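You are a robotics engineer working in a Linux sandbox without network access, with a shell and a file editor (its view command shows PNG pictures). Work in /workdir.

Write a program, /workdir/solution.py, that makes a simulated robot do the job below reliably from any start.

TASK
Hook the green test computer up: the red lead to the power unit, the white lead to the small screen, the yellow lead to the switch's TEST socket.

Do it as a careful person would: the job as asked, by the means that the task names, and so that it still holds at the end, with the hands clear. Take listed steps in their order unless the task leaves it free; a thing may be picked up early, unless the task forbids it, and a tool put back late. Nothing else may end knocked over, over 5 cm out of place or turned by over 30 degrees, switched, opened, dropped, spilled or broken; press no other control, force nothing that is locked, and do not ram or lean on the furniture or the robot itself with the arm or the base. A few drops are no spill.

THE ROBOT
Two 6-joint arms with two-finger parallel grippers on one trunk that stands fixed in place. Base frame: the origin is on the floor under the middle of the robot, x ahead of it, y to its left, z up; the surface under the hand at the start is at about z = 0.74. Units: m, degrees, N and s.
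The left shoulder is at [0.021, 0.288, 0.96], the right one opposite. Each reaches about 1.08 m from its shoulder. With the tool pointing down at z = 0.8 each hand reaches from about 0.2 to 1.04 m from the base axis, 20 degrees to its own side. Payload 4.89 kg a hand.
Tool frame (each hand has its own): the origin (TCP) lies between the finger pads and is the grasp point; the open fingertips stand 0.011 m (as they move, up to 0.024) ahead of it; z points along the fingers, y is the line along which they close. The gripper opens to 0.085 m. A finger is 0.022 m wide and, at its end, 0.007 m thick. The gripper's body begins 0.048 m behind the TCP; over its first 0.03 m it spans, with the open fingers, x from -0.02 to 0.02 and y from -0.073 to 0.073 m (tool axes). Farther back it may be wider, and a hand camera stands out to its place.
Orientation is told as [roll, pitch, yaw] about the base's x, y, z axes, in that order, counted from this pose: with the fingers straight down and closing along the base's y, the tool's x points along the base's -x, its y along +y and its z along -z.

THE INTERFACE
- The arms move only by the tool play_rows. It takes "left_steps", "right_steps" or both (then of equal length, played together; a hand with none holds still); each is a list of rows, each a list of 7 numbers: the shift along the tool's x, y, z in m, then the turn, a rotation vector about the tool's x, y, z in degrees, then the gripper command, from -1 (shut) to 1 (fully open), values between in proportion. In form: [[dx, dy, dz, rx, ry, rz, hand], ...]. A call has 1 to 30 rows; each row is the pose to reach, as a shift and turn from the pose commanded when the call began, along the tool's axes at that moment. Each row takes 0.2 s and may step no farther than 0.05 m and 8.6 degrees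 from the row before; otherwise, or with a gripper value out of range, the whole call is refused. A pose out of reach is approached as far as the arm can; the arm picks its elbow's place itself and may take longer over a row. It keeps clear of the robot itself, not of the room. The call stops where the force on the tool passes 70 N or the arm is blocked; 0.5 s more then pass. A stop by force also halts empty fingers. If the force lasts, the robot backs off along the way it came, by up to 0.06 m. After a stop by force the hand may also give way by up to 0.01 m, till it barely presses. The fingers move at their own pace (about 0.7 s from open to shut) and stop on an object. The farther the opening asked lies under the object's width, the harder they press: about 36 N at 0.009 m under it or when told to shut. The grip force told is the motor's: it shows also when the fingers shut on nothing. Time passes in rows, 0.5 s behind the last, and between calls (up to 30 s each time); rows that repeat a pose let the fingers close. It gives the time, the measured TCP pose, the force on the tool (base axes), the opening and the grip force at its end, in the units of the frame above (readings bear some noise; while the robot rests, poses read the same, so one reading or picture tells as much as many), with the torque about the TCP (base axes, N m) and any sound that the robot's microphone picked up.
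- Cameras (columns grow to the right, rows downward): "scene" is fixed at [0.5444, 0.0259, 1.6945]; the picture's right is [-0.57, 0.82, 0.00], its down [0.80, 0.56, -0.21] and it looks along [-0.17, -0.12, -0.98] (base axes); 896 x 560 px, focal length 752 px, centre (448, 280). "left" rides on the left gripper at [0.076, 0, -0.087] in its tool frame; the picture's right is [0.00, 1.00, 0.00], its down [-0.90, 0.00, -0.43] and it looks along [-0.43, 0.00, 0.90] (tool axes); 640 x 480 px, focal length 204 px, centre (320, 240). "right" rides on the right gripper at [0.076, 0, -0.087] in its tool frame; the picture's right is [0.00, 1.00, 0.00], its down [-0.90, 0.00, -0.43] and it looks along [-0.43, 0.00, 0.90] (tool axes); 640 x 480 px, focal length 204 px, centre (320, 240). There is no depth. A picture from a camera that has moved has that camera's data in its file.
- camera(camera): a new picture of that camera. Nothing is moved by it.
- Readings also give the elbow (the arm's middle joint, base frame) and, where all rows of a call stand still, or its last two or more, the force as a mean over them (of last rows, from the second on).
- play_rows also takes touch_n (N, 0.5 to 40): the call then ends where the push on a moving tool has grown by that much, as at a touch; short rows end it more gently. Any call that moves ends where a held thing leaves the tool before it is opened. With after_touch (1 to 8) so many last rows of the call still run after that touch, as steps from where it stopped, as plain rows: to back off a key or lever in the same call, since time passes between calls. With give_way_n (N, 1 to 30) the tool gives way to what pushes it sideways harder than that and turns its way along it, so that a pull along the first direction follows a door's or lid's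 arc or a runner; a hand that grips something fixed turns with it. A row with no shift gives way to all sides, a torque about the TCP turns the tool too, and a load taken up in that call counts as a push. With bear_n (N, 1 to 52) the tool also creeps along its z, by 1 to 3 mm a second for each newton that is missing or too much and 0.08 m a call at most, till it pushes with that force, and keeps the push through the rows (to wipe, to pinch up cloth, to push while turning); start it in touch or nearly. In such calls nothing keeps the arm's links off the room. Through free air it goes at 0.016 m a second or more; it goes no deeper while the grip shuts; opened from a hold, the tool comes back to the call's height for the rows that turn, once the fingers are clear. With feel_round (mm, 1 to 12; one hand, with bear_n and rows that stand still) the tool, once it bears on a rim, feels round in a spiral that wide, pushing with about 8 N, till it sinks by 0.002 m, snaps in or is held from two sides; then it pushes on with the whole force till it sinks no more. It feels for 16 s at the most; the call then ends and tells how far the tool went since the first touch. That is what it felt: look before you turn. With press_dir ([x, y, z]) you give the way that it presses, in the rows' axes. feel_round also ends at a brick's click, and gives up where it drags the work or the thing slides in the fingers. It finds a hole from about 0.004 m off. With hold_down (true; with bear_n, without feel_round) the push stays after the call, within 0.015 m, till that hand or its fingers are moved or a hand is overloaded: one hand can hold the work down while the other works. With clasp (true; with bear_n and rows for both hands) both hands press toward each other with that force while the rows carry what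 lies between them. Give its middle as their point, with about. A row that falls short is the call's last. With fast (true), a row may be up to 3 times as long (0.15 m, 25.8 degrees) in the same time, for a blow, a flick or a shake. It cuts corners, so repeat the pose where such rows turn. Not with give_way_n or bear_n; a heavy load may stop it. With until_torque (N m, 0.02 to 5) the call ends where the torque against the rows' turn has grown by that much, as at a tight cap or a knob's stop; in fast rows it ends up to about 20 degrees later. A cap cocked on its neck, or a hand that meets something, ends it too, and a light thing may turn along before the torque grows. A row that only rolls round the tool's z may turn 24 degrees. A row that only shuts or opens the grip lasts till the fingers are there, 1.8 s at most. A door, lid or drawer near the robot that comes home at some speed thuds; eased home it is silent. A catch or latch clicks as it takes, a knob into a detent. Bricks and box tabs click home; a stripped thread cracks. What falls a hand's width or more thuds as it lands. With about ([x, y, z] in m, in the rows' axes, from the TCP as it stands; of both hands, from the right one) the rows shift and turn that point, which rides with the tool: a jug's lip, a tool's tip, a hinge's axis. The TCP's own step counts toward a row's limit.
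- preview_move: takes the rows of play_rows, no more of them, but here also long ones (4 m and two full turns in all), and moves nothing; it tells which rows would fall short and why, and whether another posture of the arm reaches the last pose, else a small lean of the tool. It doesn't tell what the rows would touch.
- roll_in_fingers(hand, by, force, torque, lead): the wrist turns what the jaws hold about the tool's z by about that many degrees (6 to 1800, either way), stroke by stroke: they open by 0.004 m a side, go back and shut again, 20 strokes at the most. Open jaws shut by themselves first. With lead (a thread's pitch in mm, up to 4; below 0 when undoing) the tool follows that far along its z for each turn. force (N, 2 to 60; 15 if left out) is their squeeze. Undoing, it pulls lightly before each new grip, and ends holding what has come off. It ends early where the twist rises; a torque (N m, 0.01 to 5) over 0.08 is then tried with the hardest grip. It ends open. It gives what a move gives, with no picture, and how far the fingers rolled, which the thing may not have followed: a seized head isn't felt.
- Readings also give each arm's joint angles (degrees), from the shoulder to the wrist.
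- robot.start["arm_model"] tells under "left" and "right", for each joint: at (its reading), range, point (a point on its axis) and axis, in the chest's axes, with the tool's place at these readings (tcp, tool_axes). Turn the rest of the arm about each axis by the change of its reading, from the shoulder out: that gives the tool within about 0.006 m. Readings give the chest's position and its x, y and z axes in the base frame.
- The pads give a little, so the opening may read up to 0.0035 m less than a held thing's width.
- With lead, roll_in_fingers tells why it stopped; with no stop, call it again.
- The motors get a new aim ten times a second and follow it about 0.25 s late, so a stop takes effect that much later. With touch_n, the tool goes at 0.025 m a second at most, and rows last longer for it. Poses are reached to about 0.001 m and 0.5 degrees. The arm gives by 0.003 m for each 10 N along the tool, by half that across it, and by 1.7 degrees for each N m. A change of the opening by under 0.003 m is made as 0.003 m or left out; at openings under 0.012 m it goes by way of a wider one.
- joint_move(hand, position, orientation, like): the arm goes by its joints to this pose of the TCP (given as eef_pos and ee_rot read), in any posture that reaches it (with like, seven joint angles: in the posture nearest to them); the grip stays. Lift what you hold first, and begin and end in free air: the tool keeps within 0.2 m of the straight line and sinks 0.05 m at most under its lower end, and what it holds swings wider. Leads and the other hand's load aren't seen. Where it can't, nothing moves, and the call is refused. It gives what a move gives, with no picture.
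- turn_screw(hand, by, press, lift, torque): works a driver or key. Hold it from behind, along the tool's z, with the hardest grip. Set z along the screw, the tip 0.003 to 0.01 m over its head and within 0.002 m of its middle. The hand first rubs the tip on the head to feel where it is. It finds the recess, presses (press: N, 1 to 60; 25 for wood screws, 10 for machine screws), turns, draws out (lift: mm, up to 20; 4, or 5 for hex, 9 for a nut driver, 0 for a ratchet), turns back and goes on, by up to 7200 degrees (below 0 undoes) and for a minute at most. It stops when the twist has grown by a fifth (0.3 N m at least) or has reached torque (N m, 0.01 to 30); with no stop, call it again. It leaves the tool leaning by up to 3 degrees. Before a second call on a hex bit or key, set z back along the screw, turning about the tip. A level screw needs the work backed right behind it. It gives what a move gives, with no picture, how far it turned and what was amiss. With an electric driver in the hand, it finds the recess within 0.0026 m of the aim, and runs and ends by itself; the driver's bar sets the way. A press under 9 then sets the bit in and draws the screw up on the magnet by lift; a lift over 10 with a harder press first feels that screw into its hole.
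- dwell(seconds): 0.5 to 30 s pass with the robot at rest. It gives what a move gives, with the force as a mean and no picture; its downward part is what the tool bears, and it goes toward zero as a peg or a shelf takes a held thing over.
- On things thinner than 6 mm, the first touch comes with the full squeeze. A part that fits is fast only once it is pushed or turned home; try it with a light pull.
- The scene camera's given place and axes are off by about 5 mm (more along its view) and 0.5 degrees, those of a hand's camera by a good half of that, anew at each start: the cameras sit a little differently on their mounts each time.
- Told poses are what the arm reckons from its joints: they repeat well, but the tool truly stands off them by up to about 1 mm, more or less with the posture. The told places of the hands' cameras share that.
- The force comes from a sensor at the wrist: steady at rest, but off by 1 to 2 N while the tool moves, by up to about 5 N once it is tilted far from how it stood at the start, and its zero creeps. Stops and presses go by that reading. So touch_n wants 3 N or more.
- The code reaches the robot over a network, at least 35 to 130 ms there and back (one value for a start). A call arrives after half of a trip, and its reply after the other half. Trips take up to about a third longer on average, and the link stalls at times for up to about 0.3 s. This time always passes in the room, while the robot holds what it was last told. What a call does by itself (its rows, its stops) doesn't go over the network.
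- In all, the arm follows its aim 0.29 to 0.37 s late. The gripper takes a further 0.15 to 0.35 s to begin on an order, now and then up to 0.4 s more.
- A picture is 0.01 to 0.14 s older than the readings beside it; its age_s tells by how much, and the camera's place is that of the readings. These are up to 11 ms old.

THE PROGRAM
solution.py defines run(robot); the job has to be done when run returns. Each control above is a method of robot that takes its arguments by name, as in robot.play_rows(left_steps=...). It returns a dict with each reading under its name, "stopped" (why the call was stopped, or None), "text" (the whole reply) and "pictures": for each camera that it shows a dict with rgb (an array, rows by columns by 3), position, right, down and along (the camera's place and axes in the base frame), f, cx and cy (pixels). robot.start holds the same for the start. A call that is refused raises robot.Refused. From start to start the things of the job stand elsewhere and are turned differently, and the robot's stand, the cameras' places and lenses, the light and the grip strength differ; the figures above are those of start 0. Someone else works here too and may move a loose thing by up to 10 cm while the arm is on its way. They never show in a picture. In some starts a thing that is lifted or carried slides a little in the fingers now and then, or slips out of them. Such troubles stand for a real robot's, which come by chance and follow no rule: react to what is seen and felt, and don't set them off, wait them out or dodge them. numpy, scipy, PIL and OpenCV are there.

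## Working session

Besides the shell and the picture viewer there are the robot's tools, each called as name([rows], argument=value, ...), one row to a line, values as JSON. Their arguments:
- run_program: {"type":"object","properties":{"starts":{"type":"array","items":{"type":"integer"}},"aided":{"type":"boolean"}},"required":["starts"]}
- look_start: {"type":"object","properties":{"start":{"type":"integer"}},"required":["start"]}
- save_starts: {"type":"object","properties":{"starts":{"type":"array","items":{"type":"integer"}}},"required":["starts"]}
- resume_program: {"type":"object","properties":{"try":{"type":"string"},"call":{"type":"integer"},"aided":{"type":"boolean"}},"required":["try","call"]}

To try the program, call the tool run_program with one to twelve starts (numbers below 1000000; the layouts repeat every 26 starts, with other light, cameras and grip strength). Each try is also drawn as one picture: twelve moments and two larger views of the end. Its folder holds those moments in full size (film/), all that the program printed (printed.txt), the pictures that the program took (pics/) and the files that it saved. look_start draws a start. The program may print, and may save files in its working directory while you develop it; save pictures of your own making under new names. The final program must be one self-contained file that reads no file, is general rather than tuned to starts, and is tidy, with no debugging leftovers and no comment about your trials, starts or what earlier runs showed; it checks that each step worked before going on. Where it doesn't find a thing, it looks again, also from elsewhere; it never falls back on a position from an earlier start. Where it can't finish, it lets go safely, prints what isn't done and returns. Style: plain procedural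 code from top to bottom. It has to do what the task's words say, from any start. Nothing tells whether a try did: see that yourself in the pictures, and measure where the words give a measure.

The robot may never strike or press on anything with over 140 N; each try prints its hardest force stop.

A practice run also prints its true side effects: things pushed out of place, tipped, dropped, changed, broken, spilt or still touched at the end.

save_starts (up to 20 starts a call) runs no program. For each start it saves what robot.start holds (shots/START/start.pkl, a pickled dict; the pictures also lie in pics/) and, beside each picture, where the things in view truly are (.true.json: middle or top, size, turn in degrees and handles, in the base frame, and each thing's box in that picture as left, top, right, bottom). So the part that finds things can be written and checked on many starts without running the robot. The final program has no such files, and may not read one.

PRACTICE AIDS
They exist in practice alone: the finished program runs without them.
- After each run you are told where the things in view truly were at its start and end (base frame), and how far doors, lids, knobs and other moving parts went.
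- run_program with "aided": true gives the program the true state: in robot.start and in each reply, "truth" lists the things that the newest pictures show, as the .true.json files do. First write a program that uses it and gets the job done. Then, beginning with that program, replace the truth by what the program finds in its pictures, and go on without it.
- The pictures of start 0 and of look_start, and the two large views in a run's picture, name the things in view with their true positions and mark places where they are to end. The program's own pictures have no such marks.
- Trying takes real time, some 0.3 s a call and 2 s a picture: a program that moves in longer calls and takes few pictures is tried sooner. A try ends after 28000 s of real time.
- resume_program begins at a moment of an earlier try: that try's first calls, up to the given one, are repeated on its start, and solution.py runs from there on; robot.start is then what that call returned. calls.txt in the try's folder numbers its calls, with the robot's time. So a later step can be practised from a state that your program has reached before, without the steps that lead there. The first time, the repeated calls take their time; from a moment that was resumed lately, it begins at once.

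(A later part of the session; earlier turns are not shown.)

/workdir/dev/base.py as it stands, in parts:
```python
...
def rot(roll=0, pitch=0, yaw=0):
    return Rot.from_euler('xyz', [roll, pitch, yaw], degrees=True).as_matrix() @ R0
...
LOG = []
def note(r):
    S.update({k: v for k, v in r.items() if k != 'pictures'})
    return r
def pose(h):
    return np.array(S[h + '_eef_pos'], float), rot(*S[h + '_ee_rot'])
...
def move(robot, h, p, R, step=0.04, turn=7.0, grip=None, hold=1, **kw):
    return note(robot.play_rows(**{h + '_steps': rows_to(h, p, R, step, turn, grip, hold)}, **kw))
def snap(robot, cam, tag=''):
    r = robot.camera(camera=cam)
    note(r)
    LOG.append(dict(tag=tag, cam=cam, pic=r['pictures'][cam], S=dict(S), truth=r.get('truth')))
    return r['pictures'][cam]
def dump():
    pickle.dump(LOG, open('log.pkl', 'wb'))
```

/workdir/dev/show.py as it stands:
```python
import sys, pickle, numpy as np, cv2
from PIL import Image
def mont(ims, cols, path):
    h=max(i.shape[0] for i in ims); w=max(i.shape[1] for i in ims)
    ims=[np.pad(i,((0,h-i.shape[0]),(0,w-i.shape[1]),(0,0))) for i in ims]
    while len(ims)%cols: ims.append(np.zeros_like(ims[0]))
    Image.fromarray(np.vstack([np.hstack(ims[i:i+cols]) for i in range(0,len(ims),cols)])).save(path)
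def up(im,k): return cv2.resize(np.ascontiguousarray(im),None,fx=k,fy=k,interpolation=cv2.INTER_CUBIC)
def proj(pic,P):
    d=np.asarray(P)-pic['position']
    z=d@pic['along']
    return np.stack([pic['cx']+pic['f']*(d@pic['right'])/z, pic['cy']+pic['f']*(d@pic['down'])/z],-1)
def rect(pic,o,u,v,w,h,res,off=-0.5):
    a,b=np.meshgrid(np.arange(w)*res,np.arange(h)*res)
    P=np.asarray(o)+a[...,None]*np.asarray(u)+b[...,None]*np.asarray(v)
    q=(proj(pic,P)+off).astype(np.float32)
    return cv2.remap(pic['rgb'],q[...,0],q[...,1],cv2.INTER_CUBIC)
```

View /workdir/tmp/a.png

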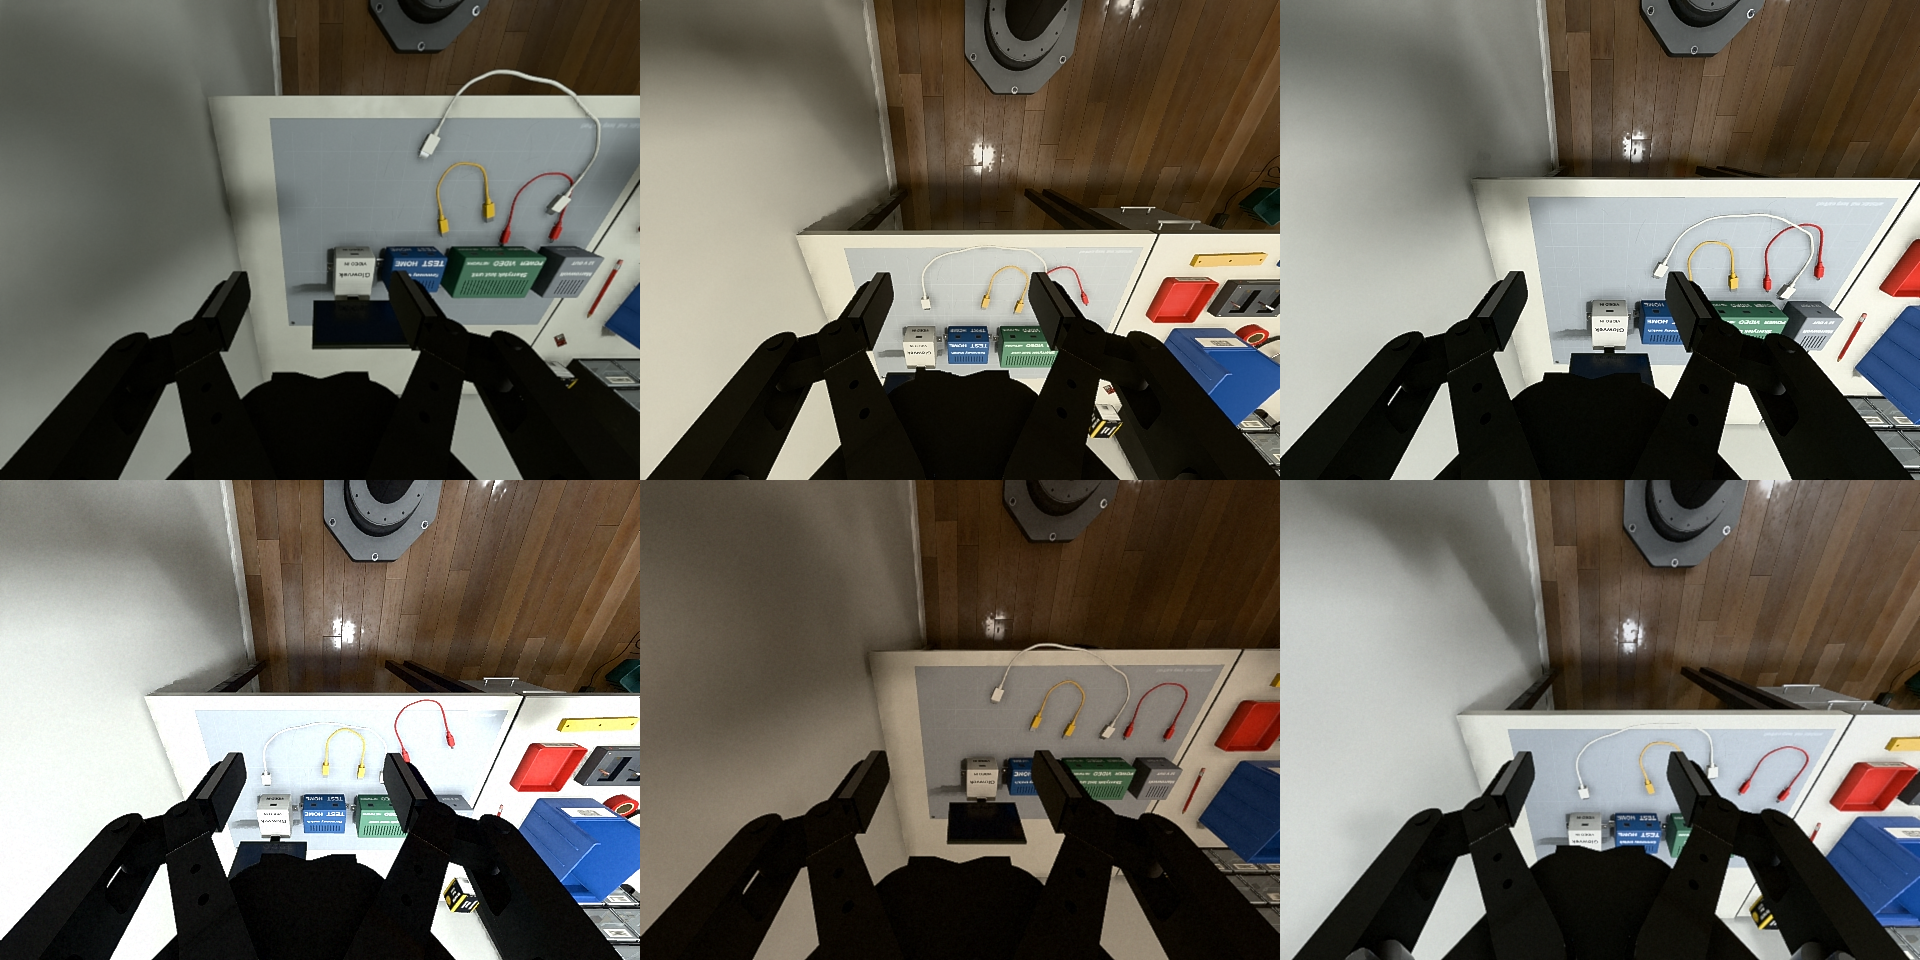

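```bash
cd /workdir; cat > dev/e4.py <<'E'
import cv2
def gc(w): return w / 0.085 * 2 - 1
def coarse(pics):
    best = None
    for pic in pics.values():
        hsv = cv2.cvtColor(pic['rgb'], cv2.COLOR_RGB2HSV)
        m = ((hsv[..., 0] > 45) & (hsv[..., 0] < 88) & (hsv[..., 1] > 50) & (hsv[..., 2] > 40)).astype(np.uint8)
        m = cv2.morphologyEx(m, cv2.MORPH_CLOSE, np.ones((5, 5)))
        n, lab, st, ce = cv2.connectedComponentsWithStats(m)
        if n < 2: continue
        k = 1 + np.argmax(st[1:, 4])
        r = pic['along'] + pic['right'] * (ce[k][0] - pic['cx']) / pic['f'] + pic['down'] * (ce[k][1] - pic['cy']) / pic['f']
        P = pic['position'] + r * (0.772 - pic['position'][2]) / r[2]
        if best is None or st[k, 4] > best[0]: best = (st[k, 4], P)
    return best[1]
def go(robot, h, p, R, **k):
    r = move(robot, h, p, R, **k)
    if r['stopped']: print('STOP', r['stopped'])
    e = np.linalg.norm(pose(h)[0] - p)
    if e > 0.002: print('short', h, p, pose(h)[0])
def run(robot):
    note(robot.start)
    P = coarse(robot.start['pictures'])
    xf, yc = P[0] - 0.048, P[1]
    print(xf, yc)
    go(robot, 'left', [0.5, 0.36, 1.08], rot())
    h = 'right'
    for y in [-0.2, 0.05]:
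        go(robot, h, [xf - 0.075, yc + y, 0.875], rot()); snap(robot, h, 'over')
    for y, yaw in [(0.02, 20), (-0.09, -15), (-0.19, 10), (-0.28, -20)]:
        a = np.radians(yaw)
        go(robot, h, [xf - 0.09 + 0.105 * np.cos(a), yc + y + 0.03 * np.sin(a), 0.83], rot(0, -25, yaw)); snap(robot, h, 'tilt')
    for y in [-0.288, -0.138, -0.026, 0.052]:
        go(robot, h, [xf - 0.012, yc + y, 0.81], rot()); snap(robot, h, 'vert')
    go(robot, h, [xf - 0.13, yc - 0.1, 0.84], rot(), grip=-1, hold=3); snap(robot, h, 'shut')
    T = [t for t in LOG[0]['truth'] + LOG[1]['truth'] if 'plug' in t['name']] if isinstance(LOG[0]['truth'], list) else [t for l in LOG[:2] for t in l['truth']['things'] if 'plug' in t['name']]
    T = {tuple(t['centre']): t for t in T}
    for t in sorted(T.values(), key=lambda t: t['centre'][1]):
        if t['centre'][1] > 0.03: continue
        yaw = t['yaw'] + 90
        a = np.array([np.cos(np.radians(yaw)), np.sin(np.radians(yaw)), 0])
        p = np.array(t['centre']) + 0.005 * a; p[2] = 0.825; p[0] = min(p[0], xf)
        go(robot, h, p, rot(0, 0, yaw), grip=1, hold=2); snap(robot, h, 'plug')
    go(robot, h, [xf - 0.2, -0.3, 0.9], rot())
    go(robot, h, [0.5, -0.4, 1.05], rot())
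    h = 'left'
    go(robot, h, [xf - 0.075, yc + 0.12, 0.875], rot()); snap(robot, h, 'over')
    for y, yaw in [(0.17, -25), (0.1, 10)]:
        a = np.radians(yaw)
        go(robot, h, [xf - 0.09 + 0.105 * np.cos(a), yc + y + 0.03 * np.sin(a), 0.83], rot(0, -25, yaw)); snap(robot, h, 'tilt')
    go(robot, h, [xf - 0.012, yc + 0.152, 0.81], rot()); snap(robot, h, 'vert')
    go(robot, h, [xf - 0.13, yc + 0.12, 0.84], rot(), grip=-1, hold=3); snap(robot, h, 'shut')
    dump()
E
cat dev/base.py dev/e4.py > solution.py; python3 -c "
import pickle
L=pickle.load(open('runs/005_start0/log.pkl','rb')); print(type(L[0]['truth']), str(L[0]['truth'])[:300])"
```

```text
<class 'list'> [{'name': 'red lead', 'centre': [0.446, 0.004, 0.743], 'corners': [[0.513, -0.031, 0.746], [0.493, 0.066, 0.746], [0.413, 0.037, 0.742], [0.427, -0.035, 0.742]], 'top_z': 0.746}, {'name': 'red plug', 'centre': [0.519, 0.073, 0.746], 'size': [0.012, 0.012, 0.038], 'yaw': -75.0, 'tilt': 90, 'foot_top_
```

run_program(starts=[2,3,5,10,11,12,13,15,17,21,24,18], aided=true)

```text
start 2: the program ran to its end; ended at 56 s after 47 calls; force stops 0; side effects: none; picture: runs/007_start2/film.png
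truly, at the start (base frame, m): red lead middle [0.693, -0.07, 0.749]; red plug middle [0.754, 0.007, 0.746], turned -69.0 degrees; red plug middle [0.79, -0.086, 0.746], turned -69.0 degrees; white lead middle [0.552, -0.113, 0.737]; white plug middle [0.696, -0.006, 0.746], turned -107.0 degrees; white plug middle [0.614, -0.283, 0.746], turned -106.0 degrees; yellow lead middle [0.666, -0.224, 0.743]; yellow plug middle [0.753, -0.206, 0.746], turned -107.0 degrees; yellow plug middle [0.728, -0.288, 0.746], turned -107.0 degrees; yellow clamp bar middle [0.61, 0.3, 0.745], turned -88.0 degrees; red tray middle [0.72, 0.235, 0.753], turned -90.0 degrees; blue battery middle [0.612, 0.455, 0.749], turned -2.0 degrees; battery unit case middle [0.715, 0.41, 0.765], turned -90.0 degrees
truly, at the end (base frame, m): red lead middle [0.693, -0.07, 0.749]; red plug middle [0.754, 0.007, 0.746], turned -69.0 degrees; red plug middle [0.79, -0.086, 0.746], turned -69.0 degrees; white lead middle [0.552, -0.113, 0.737]; white plug middle [0.696, -0.006, 0.746], turned -107.0 degrees; white plug middle [0.614, -0.283, 0.746], turned -106.0 degrees; yellow lead middle [0.666, -0.224, 0.743]; yellow plug middle [0.753, -0.206, 0.746], turned -107.0 degrees; yellow plug middle [0.728, -0.288, 0.746], turned -107.0 degrees; red tray middle [0.72, 0.235, 0.753], turned -90.0 degrees; yellow clamp bar middle [0.61, 0.3, 0.745], turned -88.0 degrees; pencil middle [0.935, 0.205, 0.744], turned 8.0 degrees; battery unit case middle [0.715, 0.41, 0.765], turned -90.0 degrees
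0.8120082638285504 -0.1312361832062766

start 3: the program ran to its end; ended at 47 s after 43 calls; force stops 0; side effects: none; picture: runs/007_start3/film.png
truly, at the start (base frame, m): red lead middle [0.657, 0.005, 0.743]; red plug middle [0.738, 0.063, 0.746], turned -85.0 degrees; red plug middle [0.746, -0.037, 0.746], turned -85.0 degrees; white lead middle [0.524, -0.061, 0.741]; white plug middle [0.676, 0.036, 0.746], turned -111.0 degrees; white plug middle [0.573, -0.234, 0.746], turned -111.0 degrees; yellow lead middle [0.634, -0.158, 0.743]; yellow plug middle [0.69, -0.09, 0.746], turned -68.0 degrees; yellow plug middle [0.722, -0.17, 0.746], turned -68.0 degrees; red tray middle [0.67, 0.285, 0.753], turned -90.0 degrees; yellow clamp bar middle [0.56, 0.35, 0.745], turned -88.0 degrees
truly, at the end (base frame, m): red lead middle [0.657, 0.005, 0.743]; red plug middle [0.738, 0.063, 0.746], turned -85.0 degrees; red plug middle [0.746, -0.037, 0.746], turned -85.0 degrees; white lead middle [0.524, -0.061, 0.741]; white plug middle [0.676, 0.036, 0.746], turned -111.0 degrees; white plug middle [0.573, -0.234, 0.746], turned -111.0 degrees; yellow lead middle [0.634, -0.158, 0.743]; yellow plug middle [0.69, -0.09, 0.746], turned -68.0 degrees; yellow plug middle [0.722, -0.17, 0.746], turned -68.0 degrees; red tray middle [0.67, 0.285, 0.753], turned -90.0 degrees; yellow clamp bar middle [0.56, 0.35, 0.745], turned -88.0 degrees; pencil middle [0.885, 0.255, 0.744], turned 8.0 degrees; battery unit case middle [0.665, 0.46, 0.765], turned -90.0 degrees; parts bin middle [0.89, 0.4, 0.802], turned -90.0 degrees
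0.7702834837493959 -0.06918905564851197

start 5: the program ran to its end; ended at 50 s after 45 calls; force stops 0; side effects: none; picture: runs/007_start5/film.png
truly, at the start (base frame, m): red lead middle [0.721, -0.022, 0.749]; red plug middle [0.774, 0.061, 0.746], turned -64.0 degrees; red plug middle [0.818, -0.029, 0.746], turned -64.0 degrees; white lead middle [0.666, -0.195, 0.743]; white plug middle [0.762, -0.043, 0.746], turned -86.0 degrees; white plug middle [0.784, -0.33, 0.746], turned -86.0 degrees; yellow lead middle [0.715, -0.128, 0.743]; yellow plug middle [0.799, -0.101, 0.746], turned -101.0 degrees; yellow plug middle [0.783, -0.185, 0.746], turned -101.0 degrees; yellow clamp bar middle [0.66, 0.35, 0.745], turned -88.0 degrees; red tray middle [0.77, 0.285, 0.753], turned -90.0 degrees
truly, at the end (base frame, m): red lead middle [0.721, -0.022, 0.749]; red plug middle [0.774, 0.061, 0.746], turned -64.0 degrees; red plug middle [0.818, -0.029, 0.746], turned -64.0 degrees; white lead middle [0.666, -0.195, 0.743]; white plug middle [0.762, -0.043, 0.746], turned -86.0 degrees; white plug middle [0.784, -0.33, 0.746], turned -86.0 degrees; yellow lead middle [0.715, -0.128, 0.743]; yellow plug middle [0.799, -0.101, 0.746], turned -101.0 degrees; yellow plug middle [0.783, -0.185, 0.746], turned -101.0 degrees; red tray middle [0.77, 0.285, 0.753], turned -90.0 degrees; yellow clamp bar middle [0.66, 0.35, 0.745], turned -88.0 degrees; pencil middle [0.985, 0.255, 0.744], turned 8.0 degrees; battery unit case middle [0.765, 0.46, 0.765], turned -90.0 degrees; parts bin middle [0.99, 0.4, 0.802], turned -90.0 degrees
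0.8766154144470839 -0.06585300605431876

start 10: the program ran to its end; ended at 53 s after 45 calls; force stops 0; side effects: none; picture: runs/007_start10/film.png
truly, at the start (base frame, m): red lead middle [0.631, 0.008, 0.744]; red plug middle [0.683, 0.097, 0.746], turned -60.0 degrees; red plug middle [0.734, -0.013, 0.746], turned -74.0 degrees; white lead middle [0.594, -0.027, 0.742]; white plug middle [0.755, 0.024, 0.746], turned -129.0 degrees; white plug middle [0.605, -0.218, 0.746], turned -135.0 degrees; yellow lead middle [0.71, -0.154, 0.743]; yellow plug middle [0.798, -0.144, 0.746], turned -112.0 degrees; yellow plug middle [0.765, -0.223, 0.746], turned -112.0 degrees; red tray middle [0.72, 0.285, 0.753], turned -90.0 degrees; yellow clamp bar middle [0.61, 0.35, 0.745], turned -88.0 degrees; battery unit case middle [0.715, 0.46, 0.765], turned -90.0 degrees; blue battery middle [0.612, 0.505, 0.749], turned -2.0 degrees; pencil middle [0.935, 0.255, 0.744], turned 8.0 degrees; parts bin middle [0.94, 0.4, 0.802], turned -90.0 degrees
truly, at the end (base frame, m): red lead middle [0.631, 0.008, 0.744]; red plug middle [0.683, 0.097, 0.746], turned -60.0 degrees; red plug middle [0.734, -0.013, 0.746], turned -74.0 degrees; white lead middle [0.594, -0.027, 0.742]; white plug middle [0.755, 0.024, 0.746], turned -129.0 degrees; white plug middle [0.605, -0.218, 0.746], turned -135.0 degrees; yellow lead middle [0.71, -0.154, 0.743]; yellow plug middle [0.798, -0.144, 0.746], turned -112.0 degrees; yellow plug middle [0.765, -0.223, 0.746], turned -112.0 degrees; red tray middle [0.72, 0.285, 0.753], turned -90.0 degrees; yellow clamp bar middle [0.61, 0.35, 0.745], turned -88.0 degrees; pencil middle [0.935, 0.255, 0.744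], turned 8.0 degrees; battery unit case middle [0.715, 0.46, 0.765], turned -90.0 degrees; parts bin middle [0.94, 0.4, 0.802], turned -90.0 degrees
0.8068470982444277 -0.07076332737666569
short right [np.float64(0.6068470982444276), -0.3, 0.9] [ 0.6071 -0.3005  0.8978]

start 11: the program ran to its end; ended at 50 s after 43 calls; force stops 0; side effects: none; picture: runs/007_start11/film.png
truly, at the start (base frame, m): red lead middle [0.722, 0.007, 0.743]; red plug middle [0.787, 0.081, 0.746], turned -70.0 degrees; red plug middle [0.819, -0.013, 0.746], turned -71.0 degrees; white lead middle [0.705, -0.076, 0.743]; white plug middle [0.839, 0.032, 0.746], turned -105.0 degrees; white plug middle [0.783, -0.248, 0.746], turned -111.0 degrees; yellow lead middle [0.752, -0.149, 0.743]; yellow plug middle [0.815, -0.087, 0.746], turned -75.0 degrees; yellow plug middle [0.838, -0.17, 0.746], turned -75.0 degrees; red tray middle [0.77, 0.285, 0.753], turned -90.0 degrees; yellow clamp bar middle [0.66, 0.35, 0.745], turned -88.0 degrees; battery unit case middle [0.765, 0.46, 0.765], turned -90.0 degrees; blue battery middle [0.662, 0.505, 0.749], turned -2.0 degrees; pencil middle [0.985, 0.255, 0.744], turned 8.0 degrees; parts bin middle [0.99, 0.4, 0.802], turned -90.0 degrees
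truly, at the end (base frame, m): red lead middle [0.722, 0.007, 0.743]; red plug middle [0.787, 0.081, 0.746], turned -70.0 degrees; red plug middle [0.819, -0.013, 0.746], turned -71.0 degrees; white lead middle [0.705, -0.076, 0.743]; white plug middle [0.839, 0.032, 0.746], turned -105.0 degrees; white plug middle [0.783, -0.248, 0.746], turned -111.0 degrees; yellow lead middle [0.752, -0.149, 0.743]; yellow plug middle [0.815, -0.087, 0.746], turned -75.0 degrees; yellow plug middle [0.838, -0.17, 0.746], turned -75.0 degrees; red tray middle [0.77, 0.285, 0.753], turned -90.0 degrees; pencil middle [0.985, 0.255, 0.744], turned 8.0 degrees; yellow clamp bar middle [0.66, 0.35, 0.745], turned -88.0 degrees; battery unit case middle [0.765, 0.46, 0.765], turned -90.0 degrees; parts bin middle [0.99, 0.4, 0.802], turned -90.0 degrees
0.8856501392800511 -0.06540811445686673

start 12: the program ran to its end; ended at 51 s after 45 calls; force stops 0; side effects: none; picture: runs/007_start12/film.png
truly, at the start (base frame, m): red lead middle [0.65, -0.029, 0.743]; red plug middle [0.705, 0.053, 0.746], turned -64.0 degrees; red plug middle [0.749, -0.037, 0.746], turned -64.0 degrees; white lead middle [0.7, -0.227, 0.743]; white plug middle [0.806, -0.082, 0.746], turned -87.0 degrees; white plug middle [0.813, -0.368, 0.746], turned -90.0 degrees; yellow lead middle [0.711, -0.179, 0.743]; yellow plug middle [0.792, -0.139, 0.746], turned -92.0 degrees; yellow plug middle [0.785, -0.224, 0.746], turned -92.0 degrees; yellow clamp bar middle [0.66, 0.35, 0.745], turned -88.0 degrees; red tray middle [0.77, 0.285, 0.753], turned -90.0 degrees; battery unit case middle [0.765, 0.46, 0.765], turned -90.0 degrees; blue battery middle [0.662, 0.505,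 0.749], turned -2.0 degrees; pencil middle [0.985, 0.255, 0.744], turned 8.0 degrees
truly, at the end (base frame, m): red lead middle [0.65, -0.029, 0.743]; red plug middle [0.705, 0.053, 0.746], turned -64.0 degrees; red plug middle [0.749, -0.037, 0.746], turned -64.0 degrees; white lead middle [0.7, -0.227, 0.743]; white plug middle [0.806, -0.082, 0.746], turned -87.0 degrees; white plug middle [0.813, -0.368, 0.746], turned -90.0 degrees; yellow lead middle [0.711, -0.179, 0.743]; yellow plug middle [0.792, -0.139, 0.746], turned -92.0 degrees; yellow plug middle [0.785, -0.224, 0.746], turned -92.0 degrees; red tray middle [0.77, 0.285, 0.753], turned -90.0 degrees; yellow clamp bar middle [0.66, 0.35, 0.745], turned -88.0 degrees; pencil middle [0.985, 0.255, 0.744], turned 8.0 degrees; battery unit case middle [0.765, 0.46, 0.765], turned -90.0 degrees; parts bin middle [0.99, 0.4, 0.802], turned -90.0 degrees
0.8668940817884961 -0.056741435336119195

start 13: the program ran to its end; ended at 53 s after 45 calls; force stops 0; side effects: none; picture: runs/007_start13/film.png
truly, at the start (base frame, m): red lead middle [0.71, 0.057, 0.743]; red plug middle [0.798, 0.101, 0.746], turned -93.0 degrees; red plug middle [0.792, 0.002, 0.746], turned -93.0 degrees; white lead middle [0.64, -0.151, 0.742]; white plug middle [0.79, -0.051, 0.746], turned -109.0 degrees; white plug middle [0.695, -0.323, 0.746], turned -109.0 degrees; yellow lead middle [0.701, -0.165, 0.743]; yellow plug middle [0.787, -0.144, 0.746], turned -105.0 degrees; yellow plug middle [0.764, -0.227, 0.746], turned -105.0 degrees; yellow clamp bar middle [0.66, 0.35, 0.745], turned -88.0 degrees; red tray middle [0.77, 0.285, 0.753], turned -90.0 degrees
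truly, at the end (base frame, m): red lead middle [0.71, 0.057, 0.743]; red plug middle [0.798, 0.101, 0.746], turned -93.0 degrees; red plug middle [0.792, 0.002, 0.746], turned -93.0 degrees; white lead middle [0.64, -0.151, 0.742]; white plug middle [0.79, -0.051, 0.746], turned -109.0 degrees; white plug middle [0.695, -0.323, 0.746], turned -109.0 degrees; yellow lead middle [0.701, -0.165, 0.743]; yellow plug middle [0.787, -0.144, 0.746], turned -105.0 degrees; yellow plug middle [0.764, -0.227, 0.746], turned -105.0 degrees; red tray middle [0.77, 0.285, 0.753], turned -90.0 degrees; yellow clamp bar middle [0.66, 0.35, 0.745], turned -88.0 degrees; pencil middle [0.985, 0.255, 0.744], turned 8.0 degrees; battery unit case middle [0.765, 0.46, 0.765], turned -90.0 degrees; parts bin middle [0.99, 0.4, 0.802], turned -90.0 degrees
0.8598467311975757 -0.06583863261667933

start 15: the program ran to its end; ended at 51 s after 47 calls; force stops 0; side effects: none; picture: runs/007_start15/film.png
truly, at the start (base frame, m): red lead middle [0.668, -0.018, 0.744]; red plug middle [0.76, 0.018, 0.746], turned -99.0 degrees; red plug middle [0.745, -0.082, 0.746], turned -99.0 degrees; white lead middle [0.701, -0.161, 0.743]; white plug middle [0.815, -0.022, 0.746], turned -92.0 degrees; white plug middle [0.803, -0.31, 0.746], turned -92.0 degrees; yellow lead middle [0.72, -0.1, 0.743]; yellow plug middle [0.805, -0.077, 0.746], turned -104.0 degrees; yellow plug middle [0.784, -0.161, 0.746], turned -104.0 degrees; yellow clamp bar middle [0.66, 0.3, 0.745], turned -88.0 degrees; red tray middle [0.77, 0.235, 0.753], turned -90.0 degrees
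truly, at the end (base frame, m): red lead middle [0.668, -0.018, 0.744]; red plug middle [0.76, 0.018, 0.746], turned -99.0 degrees; red plug middle [0.745, -0.082, 0.746], turned -99.0 degrees; white lead middle [0.701, -0.161, 0.743]; white plug middle [0.815, -0.022, 0.746], turned -92.0 degrees; white plug middle [0.803, -0.31, 0.746], turned -92.0 degrees; yellow lead middle [0.72, -0.1, 0.743]; yellow plug middle [0.805, -0.077, 0.746], turned -104.0 degrees; yellow plug middle [0.784, -0.161, 0.746], turned -104.0 degrees; red tray middle [0.77, 0.235, 0.753], turned -90.0 degrees; yellow clamp bar middle [0.66, 0.3, 0.745], turned -88.0 degrees; pencil middle [0.985, 0.205, 0.744], turned 8.0 degrees; battery unit case middle [0.765, 0.41, 0.765], turned -90.0 degrees
0.8560969900256532 -0.12780317198119262
short left [np.float64(0.7810969900256532), np.float64(-0.007803171981192625), 0.875] [ 0.7832 -0.006   0.8751]

start 17: the program ran to its end; ended at 50 s after 45 calls; force stops 0; side effects: none; picture: runs/007_start17/film.png
truly, at the start (base frame, m): red lead middle [0.729, -0.018, 0.743]; red plug middle [0.783, 0.064, 0.746], turned -64.0 degrees; red plug middle [0.827, -0.026, 0.746], turned -64.0 degrees; white lead middle [0.773, -0.312, 0.743]; white plug middle [0.853, -0.15, 0.746], turned -79.0 degrees; white plug middle [0.907, -0.433, 0.746], turned -79.0 degrees; yellow lead middle [0.707, -0.102, 0.744]; yellow plug middle [0.766, -0.036, 0.747], turned -71.0 degrees; yellow plug middle [0.794, -0.118, 0.746], turned -71.0 degrees; red tray middle [0.77, 0.285, 0.753], turned -90.0 degrees; yellow clamp bar middle [0.66, 0.35, 0.745], turned -88.0 degrees; battery unit case middle [0.765, 0.46, 0.765], turned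 -90.0 degrees; blue battery middle [0.662, 0.505, 0.749], turned -2.0 degrees; pencil middle [0.985, 0.255, 0.744], turned 8.0 degrees; parts bin middle [0.99, 0.4, 0.802], turned -90.0 degrees
truly, at the end (base frame, m): red lead middle [0.729, -0.018, 0.743]; red plug middle [0.783, 0.064, 0.746], turned -64.0 degrees; red plug middle [0.827, -0.026, 0.746], turned -64.0 degrees; white lead middle [0.773, -0.312, 0.743]; white plug middle [0.853, -0.15, 0.746], turned -79.0 degrees; white plug middle [0.907, -0.433, 0.746], turned -79.0 degrees; yellow lead middle [0.707, -0.102, 0.744]; yellow plug middle [0.766, -0.036, 0.747], turned -71.0 degrees; yellow plug middle [0.794, -0.118, 0.746], turned -71.0 degrees; red tray middle [0.77, 0.285, 0.753], turned -90.0 degrees; yellow clamp bar middle [0.66, 0.35, 0.745], turned -88.0 degrees; pencil middle [0.985, 0.255, 0.744], turned 8.0 degrees; battery unit case middle [0.765, 0.46, 0.765], turned -90.0 degrees; parts bin middle [0.99, 0.4, 0.802], turned -90.0 degrees
0.8748034317199487 -0.06391001476259922

start 21: the program ran to its end; ended at 53 s after 45 calls; force stops 0; side effects: none; picture: runs/007_start21/film.png
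truly, at the start (base frame, m): red lead middle [0.712, 0.081, 0.743]; red plug middle [0.806, 0.11, 0.746], turned -103.0 degrees; red plug middle [0.784, 0.013, 0.746], turned -103.0 degrees; white lead middle [0.66, -0.233, 0.743]; white plug middle [0.735, -0.07, 0.746], turned -78.0 degrees; white plug middle [0.797, -0.351, 0.746], turned -78.0 degrees; yellow lead middle [0.695, -0.189, 0.743]; yellow plug middle [0.75, -0.12, 0.746], turned -68.0 degrees; yellow plug middle [0.782, -0.199, 0.746], turned -68.0 degrees; yellow clamp bar middle [0.66, 0.35, 0.745], turned -88.0 degrees; red tray middle [0.77, 0.285, 0.753], turned -90.0 degrees
truly, at the end (base frame, m): red lead middle [0.712, 0.081, 0.743]; red plug middle [0.806, 0.11, 0.746], turned -103.0 degrees; red plug middle [0.784, 0.013, 0.746], turned -103.0 degrees; white lead middle [0.66, -0.233, 0.743]; white plug middle [0.735, -0.07, 0.746], turned -78.0 degrees; white plug middle [0.797, -0.351, 0.746], turned -78.0 degrees; yellow lead middle [0.695, -0.189, 0.743]; yellow plug middle [0.75, -0.12, 0.746], turned -68.0 degrees; yellow plug middle [0.782, -0.199, 0.746], turned -68.0 degrees; red tray middle [0.77, 0.285, 0.753], turned -90.0 degrees; yellow clamp bar middle [0.66, 0.35, 0.745], turned -88.0 degrees; pencil middle [0.985, 0.255, 0.744], turned 8.0 degrees; battery unit case middle [0.765, 0.46, 0.765], turned -90.0 degrees; parts bin middle [0.99, 0.4, 0.802], turned -90.0 degrees
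0.8708012634635381 -0.05860806615975417

start 24: the program ran to its end; ended at 48 s after 43 calls; force stops 0; side effects: none; picture: runs/007_start24/film.png
truly, at the start (base frame, m): red lead middle [0.458, -0.005, 0.744]; red plug middle [0.518, 0.074, 0.746], turned -67.0 degrees; red plug middle [0.556, -0.019, 0.746], turned -67.0 degrees; white lead middle [0.493, -0.054, 0.743]; white plug middle [0.648, 0.036, 0.746], turned -113.0 degrees; white plug middle [0.537, -0.229, 0.746], turned -113.0 degrees; yellow lead middle [0.562, -0.11, 0.743]; yellow plug middle [0.643, -0.074, 0.746], turned -95.0 degrees; yellow plug middle [0.636, -0.16, 0.746], turned -95.0 degrees; red tray middle [0.57, 0.285, 0.753], turned -90.0 degrees; yellow clamp bar middle [0.46, 0.35, 0.745], turned -88.0 degrees; pencil middle [0.785, 0.255, 0.744], turned 8.0 degrees
truly, at the end (base frame, m): red lead middle [0.458, -0.005, 0.744]; red plug middle [0.518, 0.074, 0.746], turned -67.0 degrees; red plug middle [0.556, -0.019, 0.746], turned -67.0 degrees; white lead middle [0.493, -0.054, 0.743]; white plug middle [0.648, 0.036, 0.746], turned -113.0 degrees; white plug middle [0.537, -0.229, 0.746], turned -113.0 degrees; yellow lead middle [0.562, -0.11, 0.743]; yellow plug middle [0.643, -0.074, 0.746], turned -95.0 degrees; yellow plug middle [0.636, -0.16, 0.746], turned -95.0 degrees; red tray middle [0.57, 0.285, 0.753], turned -90.0 degrees; yellow clamp bar middle [0.46, 0.35, 0.745], turned -88.0 degrees; pencil middle [0.785, 0.255, 0.744], turned 8.0 degrees; battery unit case middle [0.565, 0.46, 0.765], turned -90.0 degrees; parts bin middle [0.79, 0.4, 0.802], turned -90.0 degrees
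0.6577423664242816 -0.05733126696009261
short right [np.float64(0.4577423664242816), -0.3, 0.9] [ 0.4564 -0.2991  0.8988]

start 18: the program ran to its end; ended at 52 s after 47 calls; force stops 0; side effects: none; picture: runs/007_start18/film.png
truly, at the start (base frame, m): red lead middle [0.556, -0.057, 0.743]; red plug middle [0.654, -0.046, 0.746], turned -113.0 degrees; red plug middle [0.614, -0.137, 0.746], turned -113.0 degrees; white lead middle [0.598, -0.321, 0.743]; white plug middle [0.684, -0.163, 0.746], turned -82.0 degrees; white plug middle [0.726, -0.448, 0.746], turned -82.0 degrees; yellow lead middle [0.624, -0.265, 0.743]; yellow plug middle [0.689, -0.205, 0.746], turned -77.0 degrees; yellow plug middle [0.709, -0.288, 0.746], turned -77.0 degrees; red tray middle [0.67, 0.185, 0.753], turned -90.0 degrees; yellow clamp bar middle [0.56, 0.25, 0.745], turned -88.0 degrees; battery unit case middle [0.665, 0.36, 0.765], turned -90.0 degrees
truly, at the end (base frame, m): red lead middle [0.556, -0.057, 0.743]; red plug middle [0.654, -0.046, 0.746], turned -113.0 degrees; red plug middle [0.614, -0.137, 0.746], turned -113.0 degrees; white lead middle [0.598, -0.321, 0.743]; white plug middle [0.684, -0.163, 0.746], turned -82.0 degrees; white plug middle [0.726, -0.448, 0.746], turned -82.0 degrees; yellow lead middle [0.624, -0.265, 0.743]; yellow plug middle [0.689, -0.205, 0.746], turned -77.0 degrees; yellow plug middle [0.709, -0.288, 0.746], turned -77.0 degrees; red tray middle [0.67, 0.185, 0.753], turned -90.0 degrees; yellow clamp bar middle [0.56, 0.25, 0.745], turned -88.0 degrees; pencil middle [0.885, 0.155, 0.744], turned 8.0 degrees; battery unit case middle [0.665, 0.36, 0.765], turned -90.0 degrees; parts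 bin middle [0.89, 0.3, 0.802], turned -90.0 degrees
0.7714722901196209 -0.16784328308815344
```

```bash
cd /workdir; ls runs; tail -n 8 runs/0{07,08,09,10,11,12,13,14,15,16,17,18}*/printed.txt | cut -c1-200
```

```text
003_start24
004_start0
005_start0
006_start0
007_start10
007_start11
007_start12
007_start13
007_start15
007_start17
007_start18
007_start2
007_start21
007_start24
007_start3
007_start5
==> runs/007_start10/printed.txt <==
0.8068470982444277 -0.07076332737666569
short right [np.float64(0.6068470982444276), -0.3, 0.9] [ 0.6071 -0.3005  0.8978]

==> runs/007_start11/printed.txt <==
0.8856501392800511 -0.06540811445686673

==> runs/007_start12/printed.txt <==
0.8668940817884961 -0.056741435336119195

==> runs/007_start13/printed.txt <==
0.8598467311975757 -0.06583863261667933

==> runs/007_start15/printed.txt <==
0.8560969900256532 -0.12780317198119262
short left [np.float64(0.7810969900256532), np.float64(-0.007803171981192625), 0.875] [ 0.7832 -0.006   0.8751]

==> runs/007_start17/printed.txt <==
0.8748034317199487 -0.06391001476259922

==> runs/007_start18/printed.txt <==
0.7714722901196209 -0.16784328308815344

==> runs/007_start2/printed.txt <==
0.8120082638285504 -0.1312361832062766

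==> runs/007_start21/printed.txt <==
0.8708012634635381 -0.05860806615975417

==> runs/007_start24/printed.txt <==
0.6577423664242816 -0.05733126696009261
short right [np.float64(0.4577423664242816), -0.3, 0.9] [ 0.4564 -0.2991  0.8988]

==> runs/007_start3/printed.txt <==
0.7702834837493959 -0.06918905564851197

==> runs/007_start5/printed.txt <==
0.8766154144470839 -0.06585300605431876tail: cannot open 'runs/008*/printed.txt' for reading: No such file or directory
tail: cannot open 'runs/009*/printed.txt' for reading: No such file or directory
tail: cannot open 'runs/010*/printed.txt' for reading: No such file or directory
tail: cannot open 'runs/011*/printed.txt' for reading: No such file or directory
tail: cannot open 'runs/012*/printed.txt' for reading: No such file or directory
tail: cannot open 'runs/013*/printed.txt' for reading: No such file or directory
tail: cannot open 'runs/014*/printed.txt' for reading: No such file or directory
tail: cannot open 'runs/015*/printed.txt' for reading: No such file or directory
tail: cannot open 'runs/016*/printed.txt' for reading: No such file or directory
tail: cannot open 'runs/017*/printed.txt' for reading: No such file or directory
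tail: cannot open 'runs/018*/printed.txt' for reading: No such file or directory
```

```bash
cd /workdir; python3 -c "
import sys; sys.path.insert(0,'dev')
from show import *
ims=[]
for s in [12,13,17,2]:
    L=pickle.load(open(f'runs/007_start{s}/log.pkl','rb'))
    ims+=[L[i]['pic']['rgb'][:380] for i in [1,3,12]]
mont(ims,3,'tmp/a.png')
"
```

```text
(no output)
```

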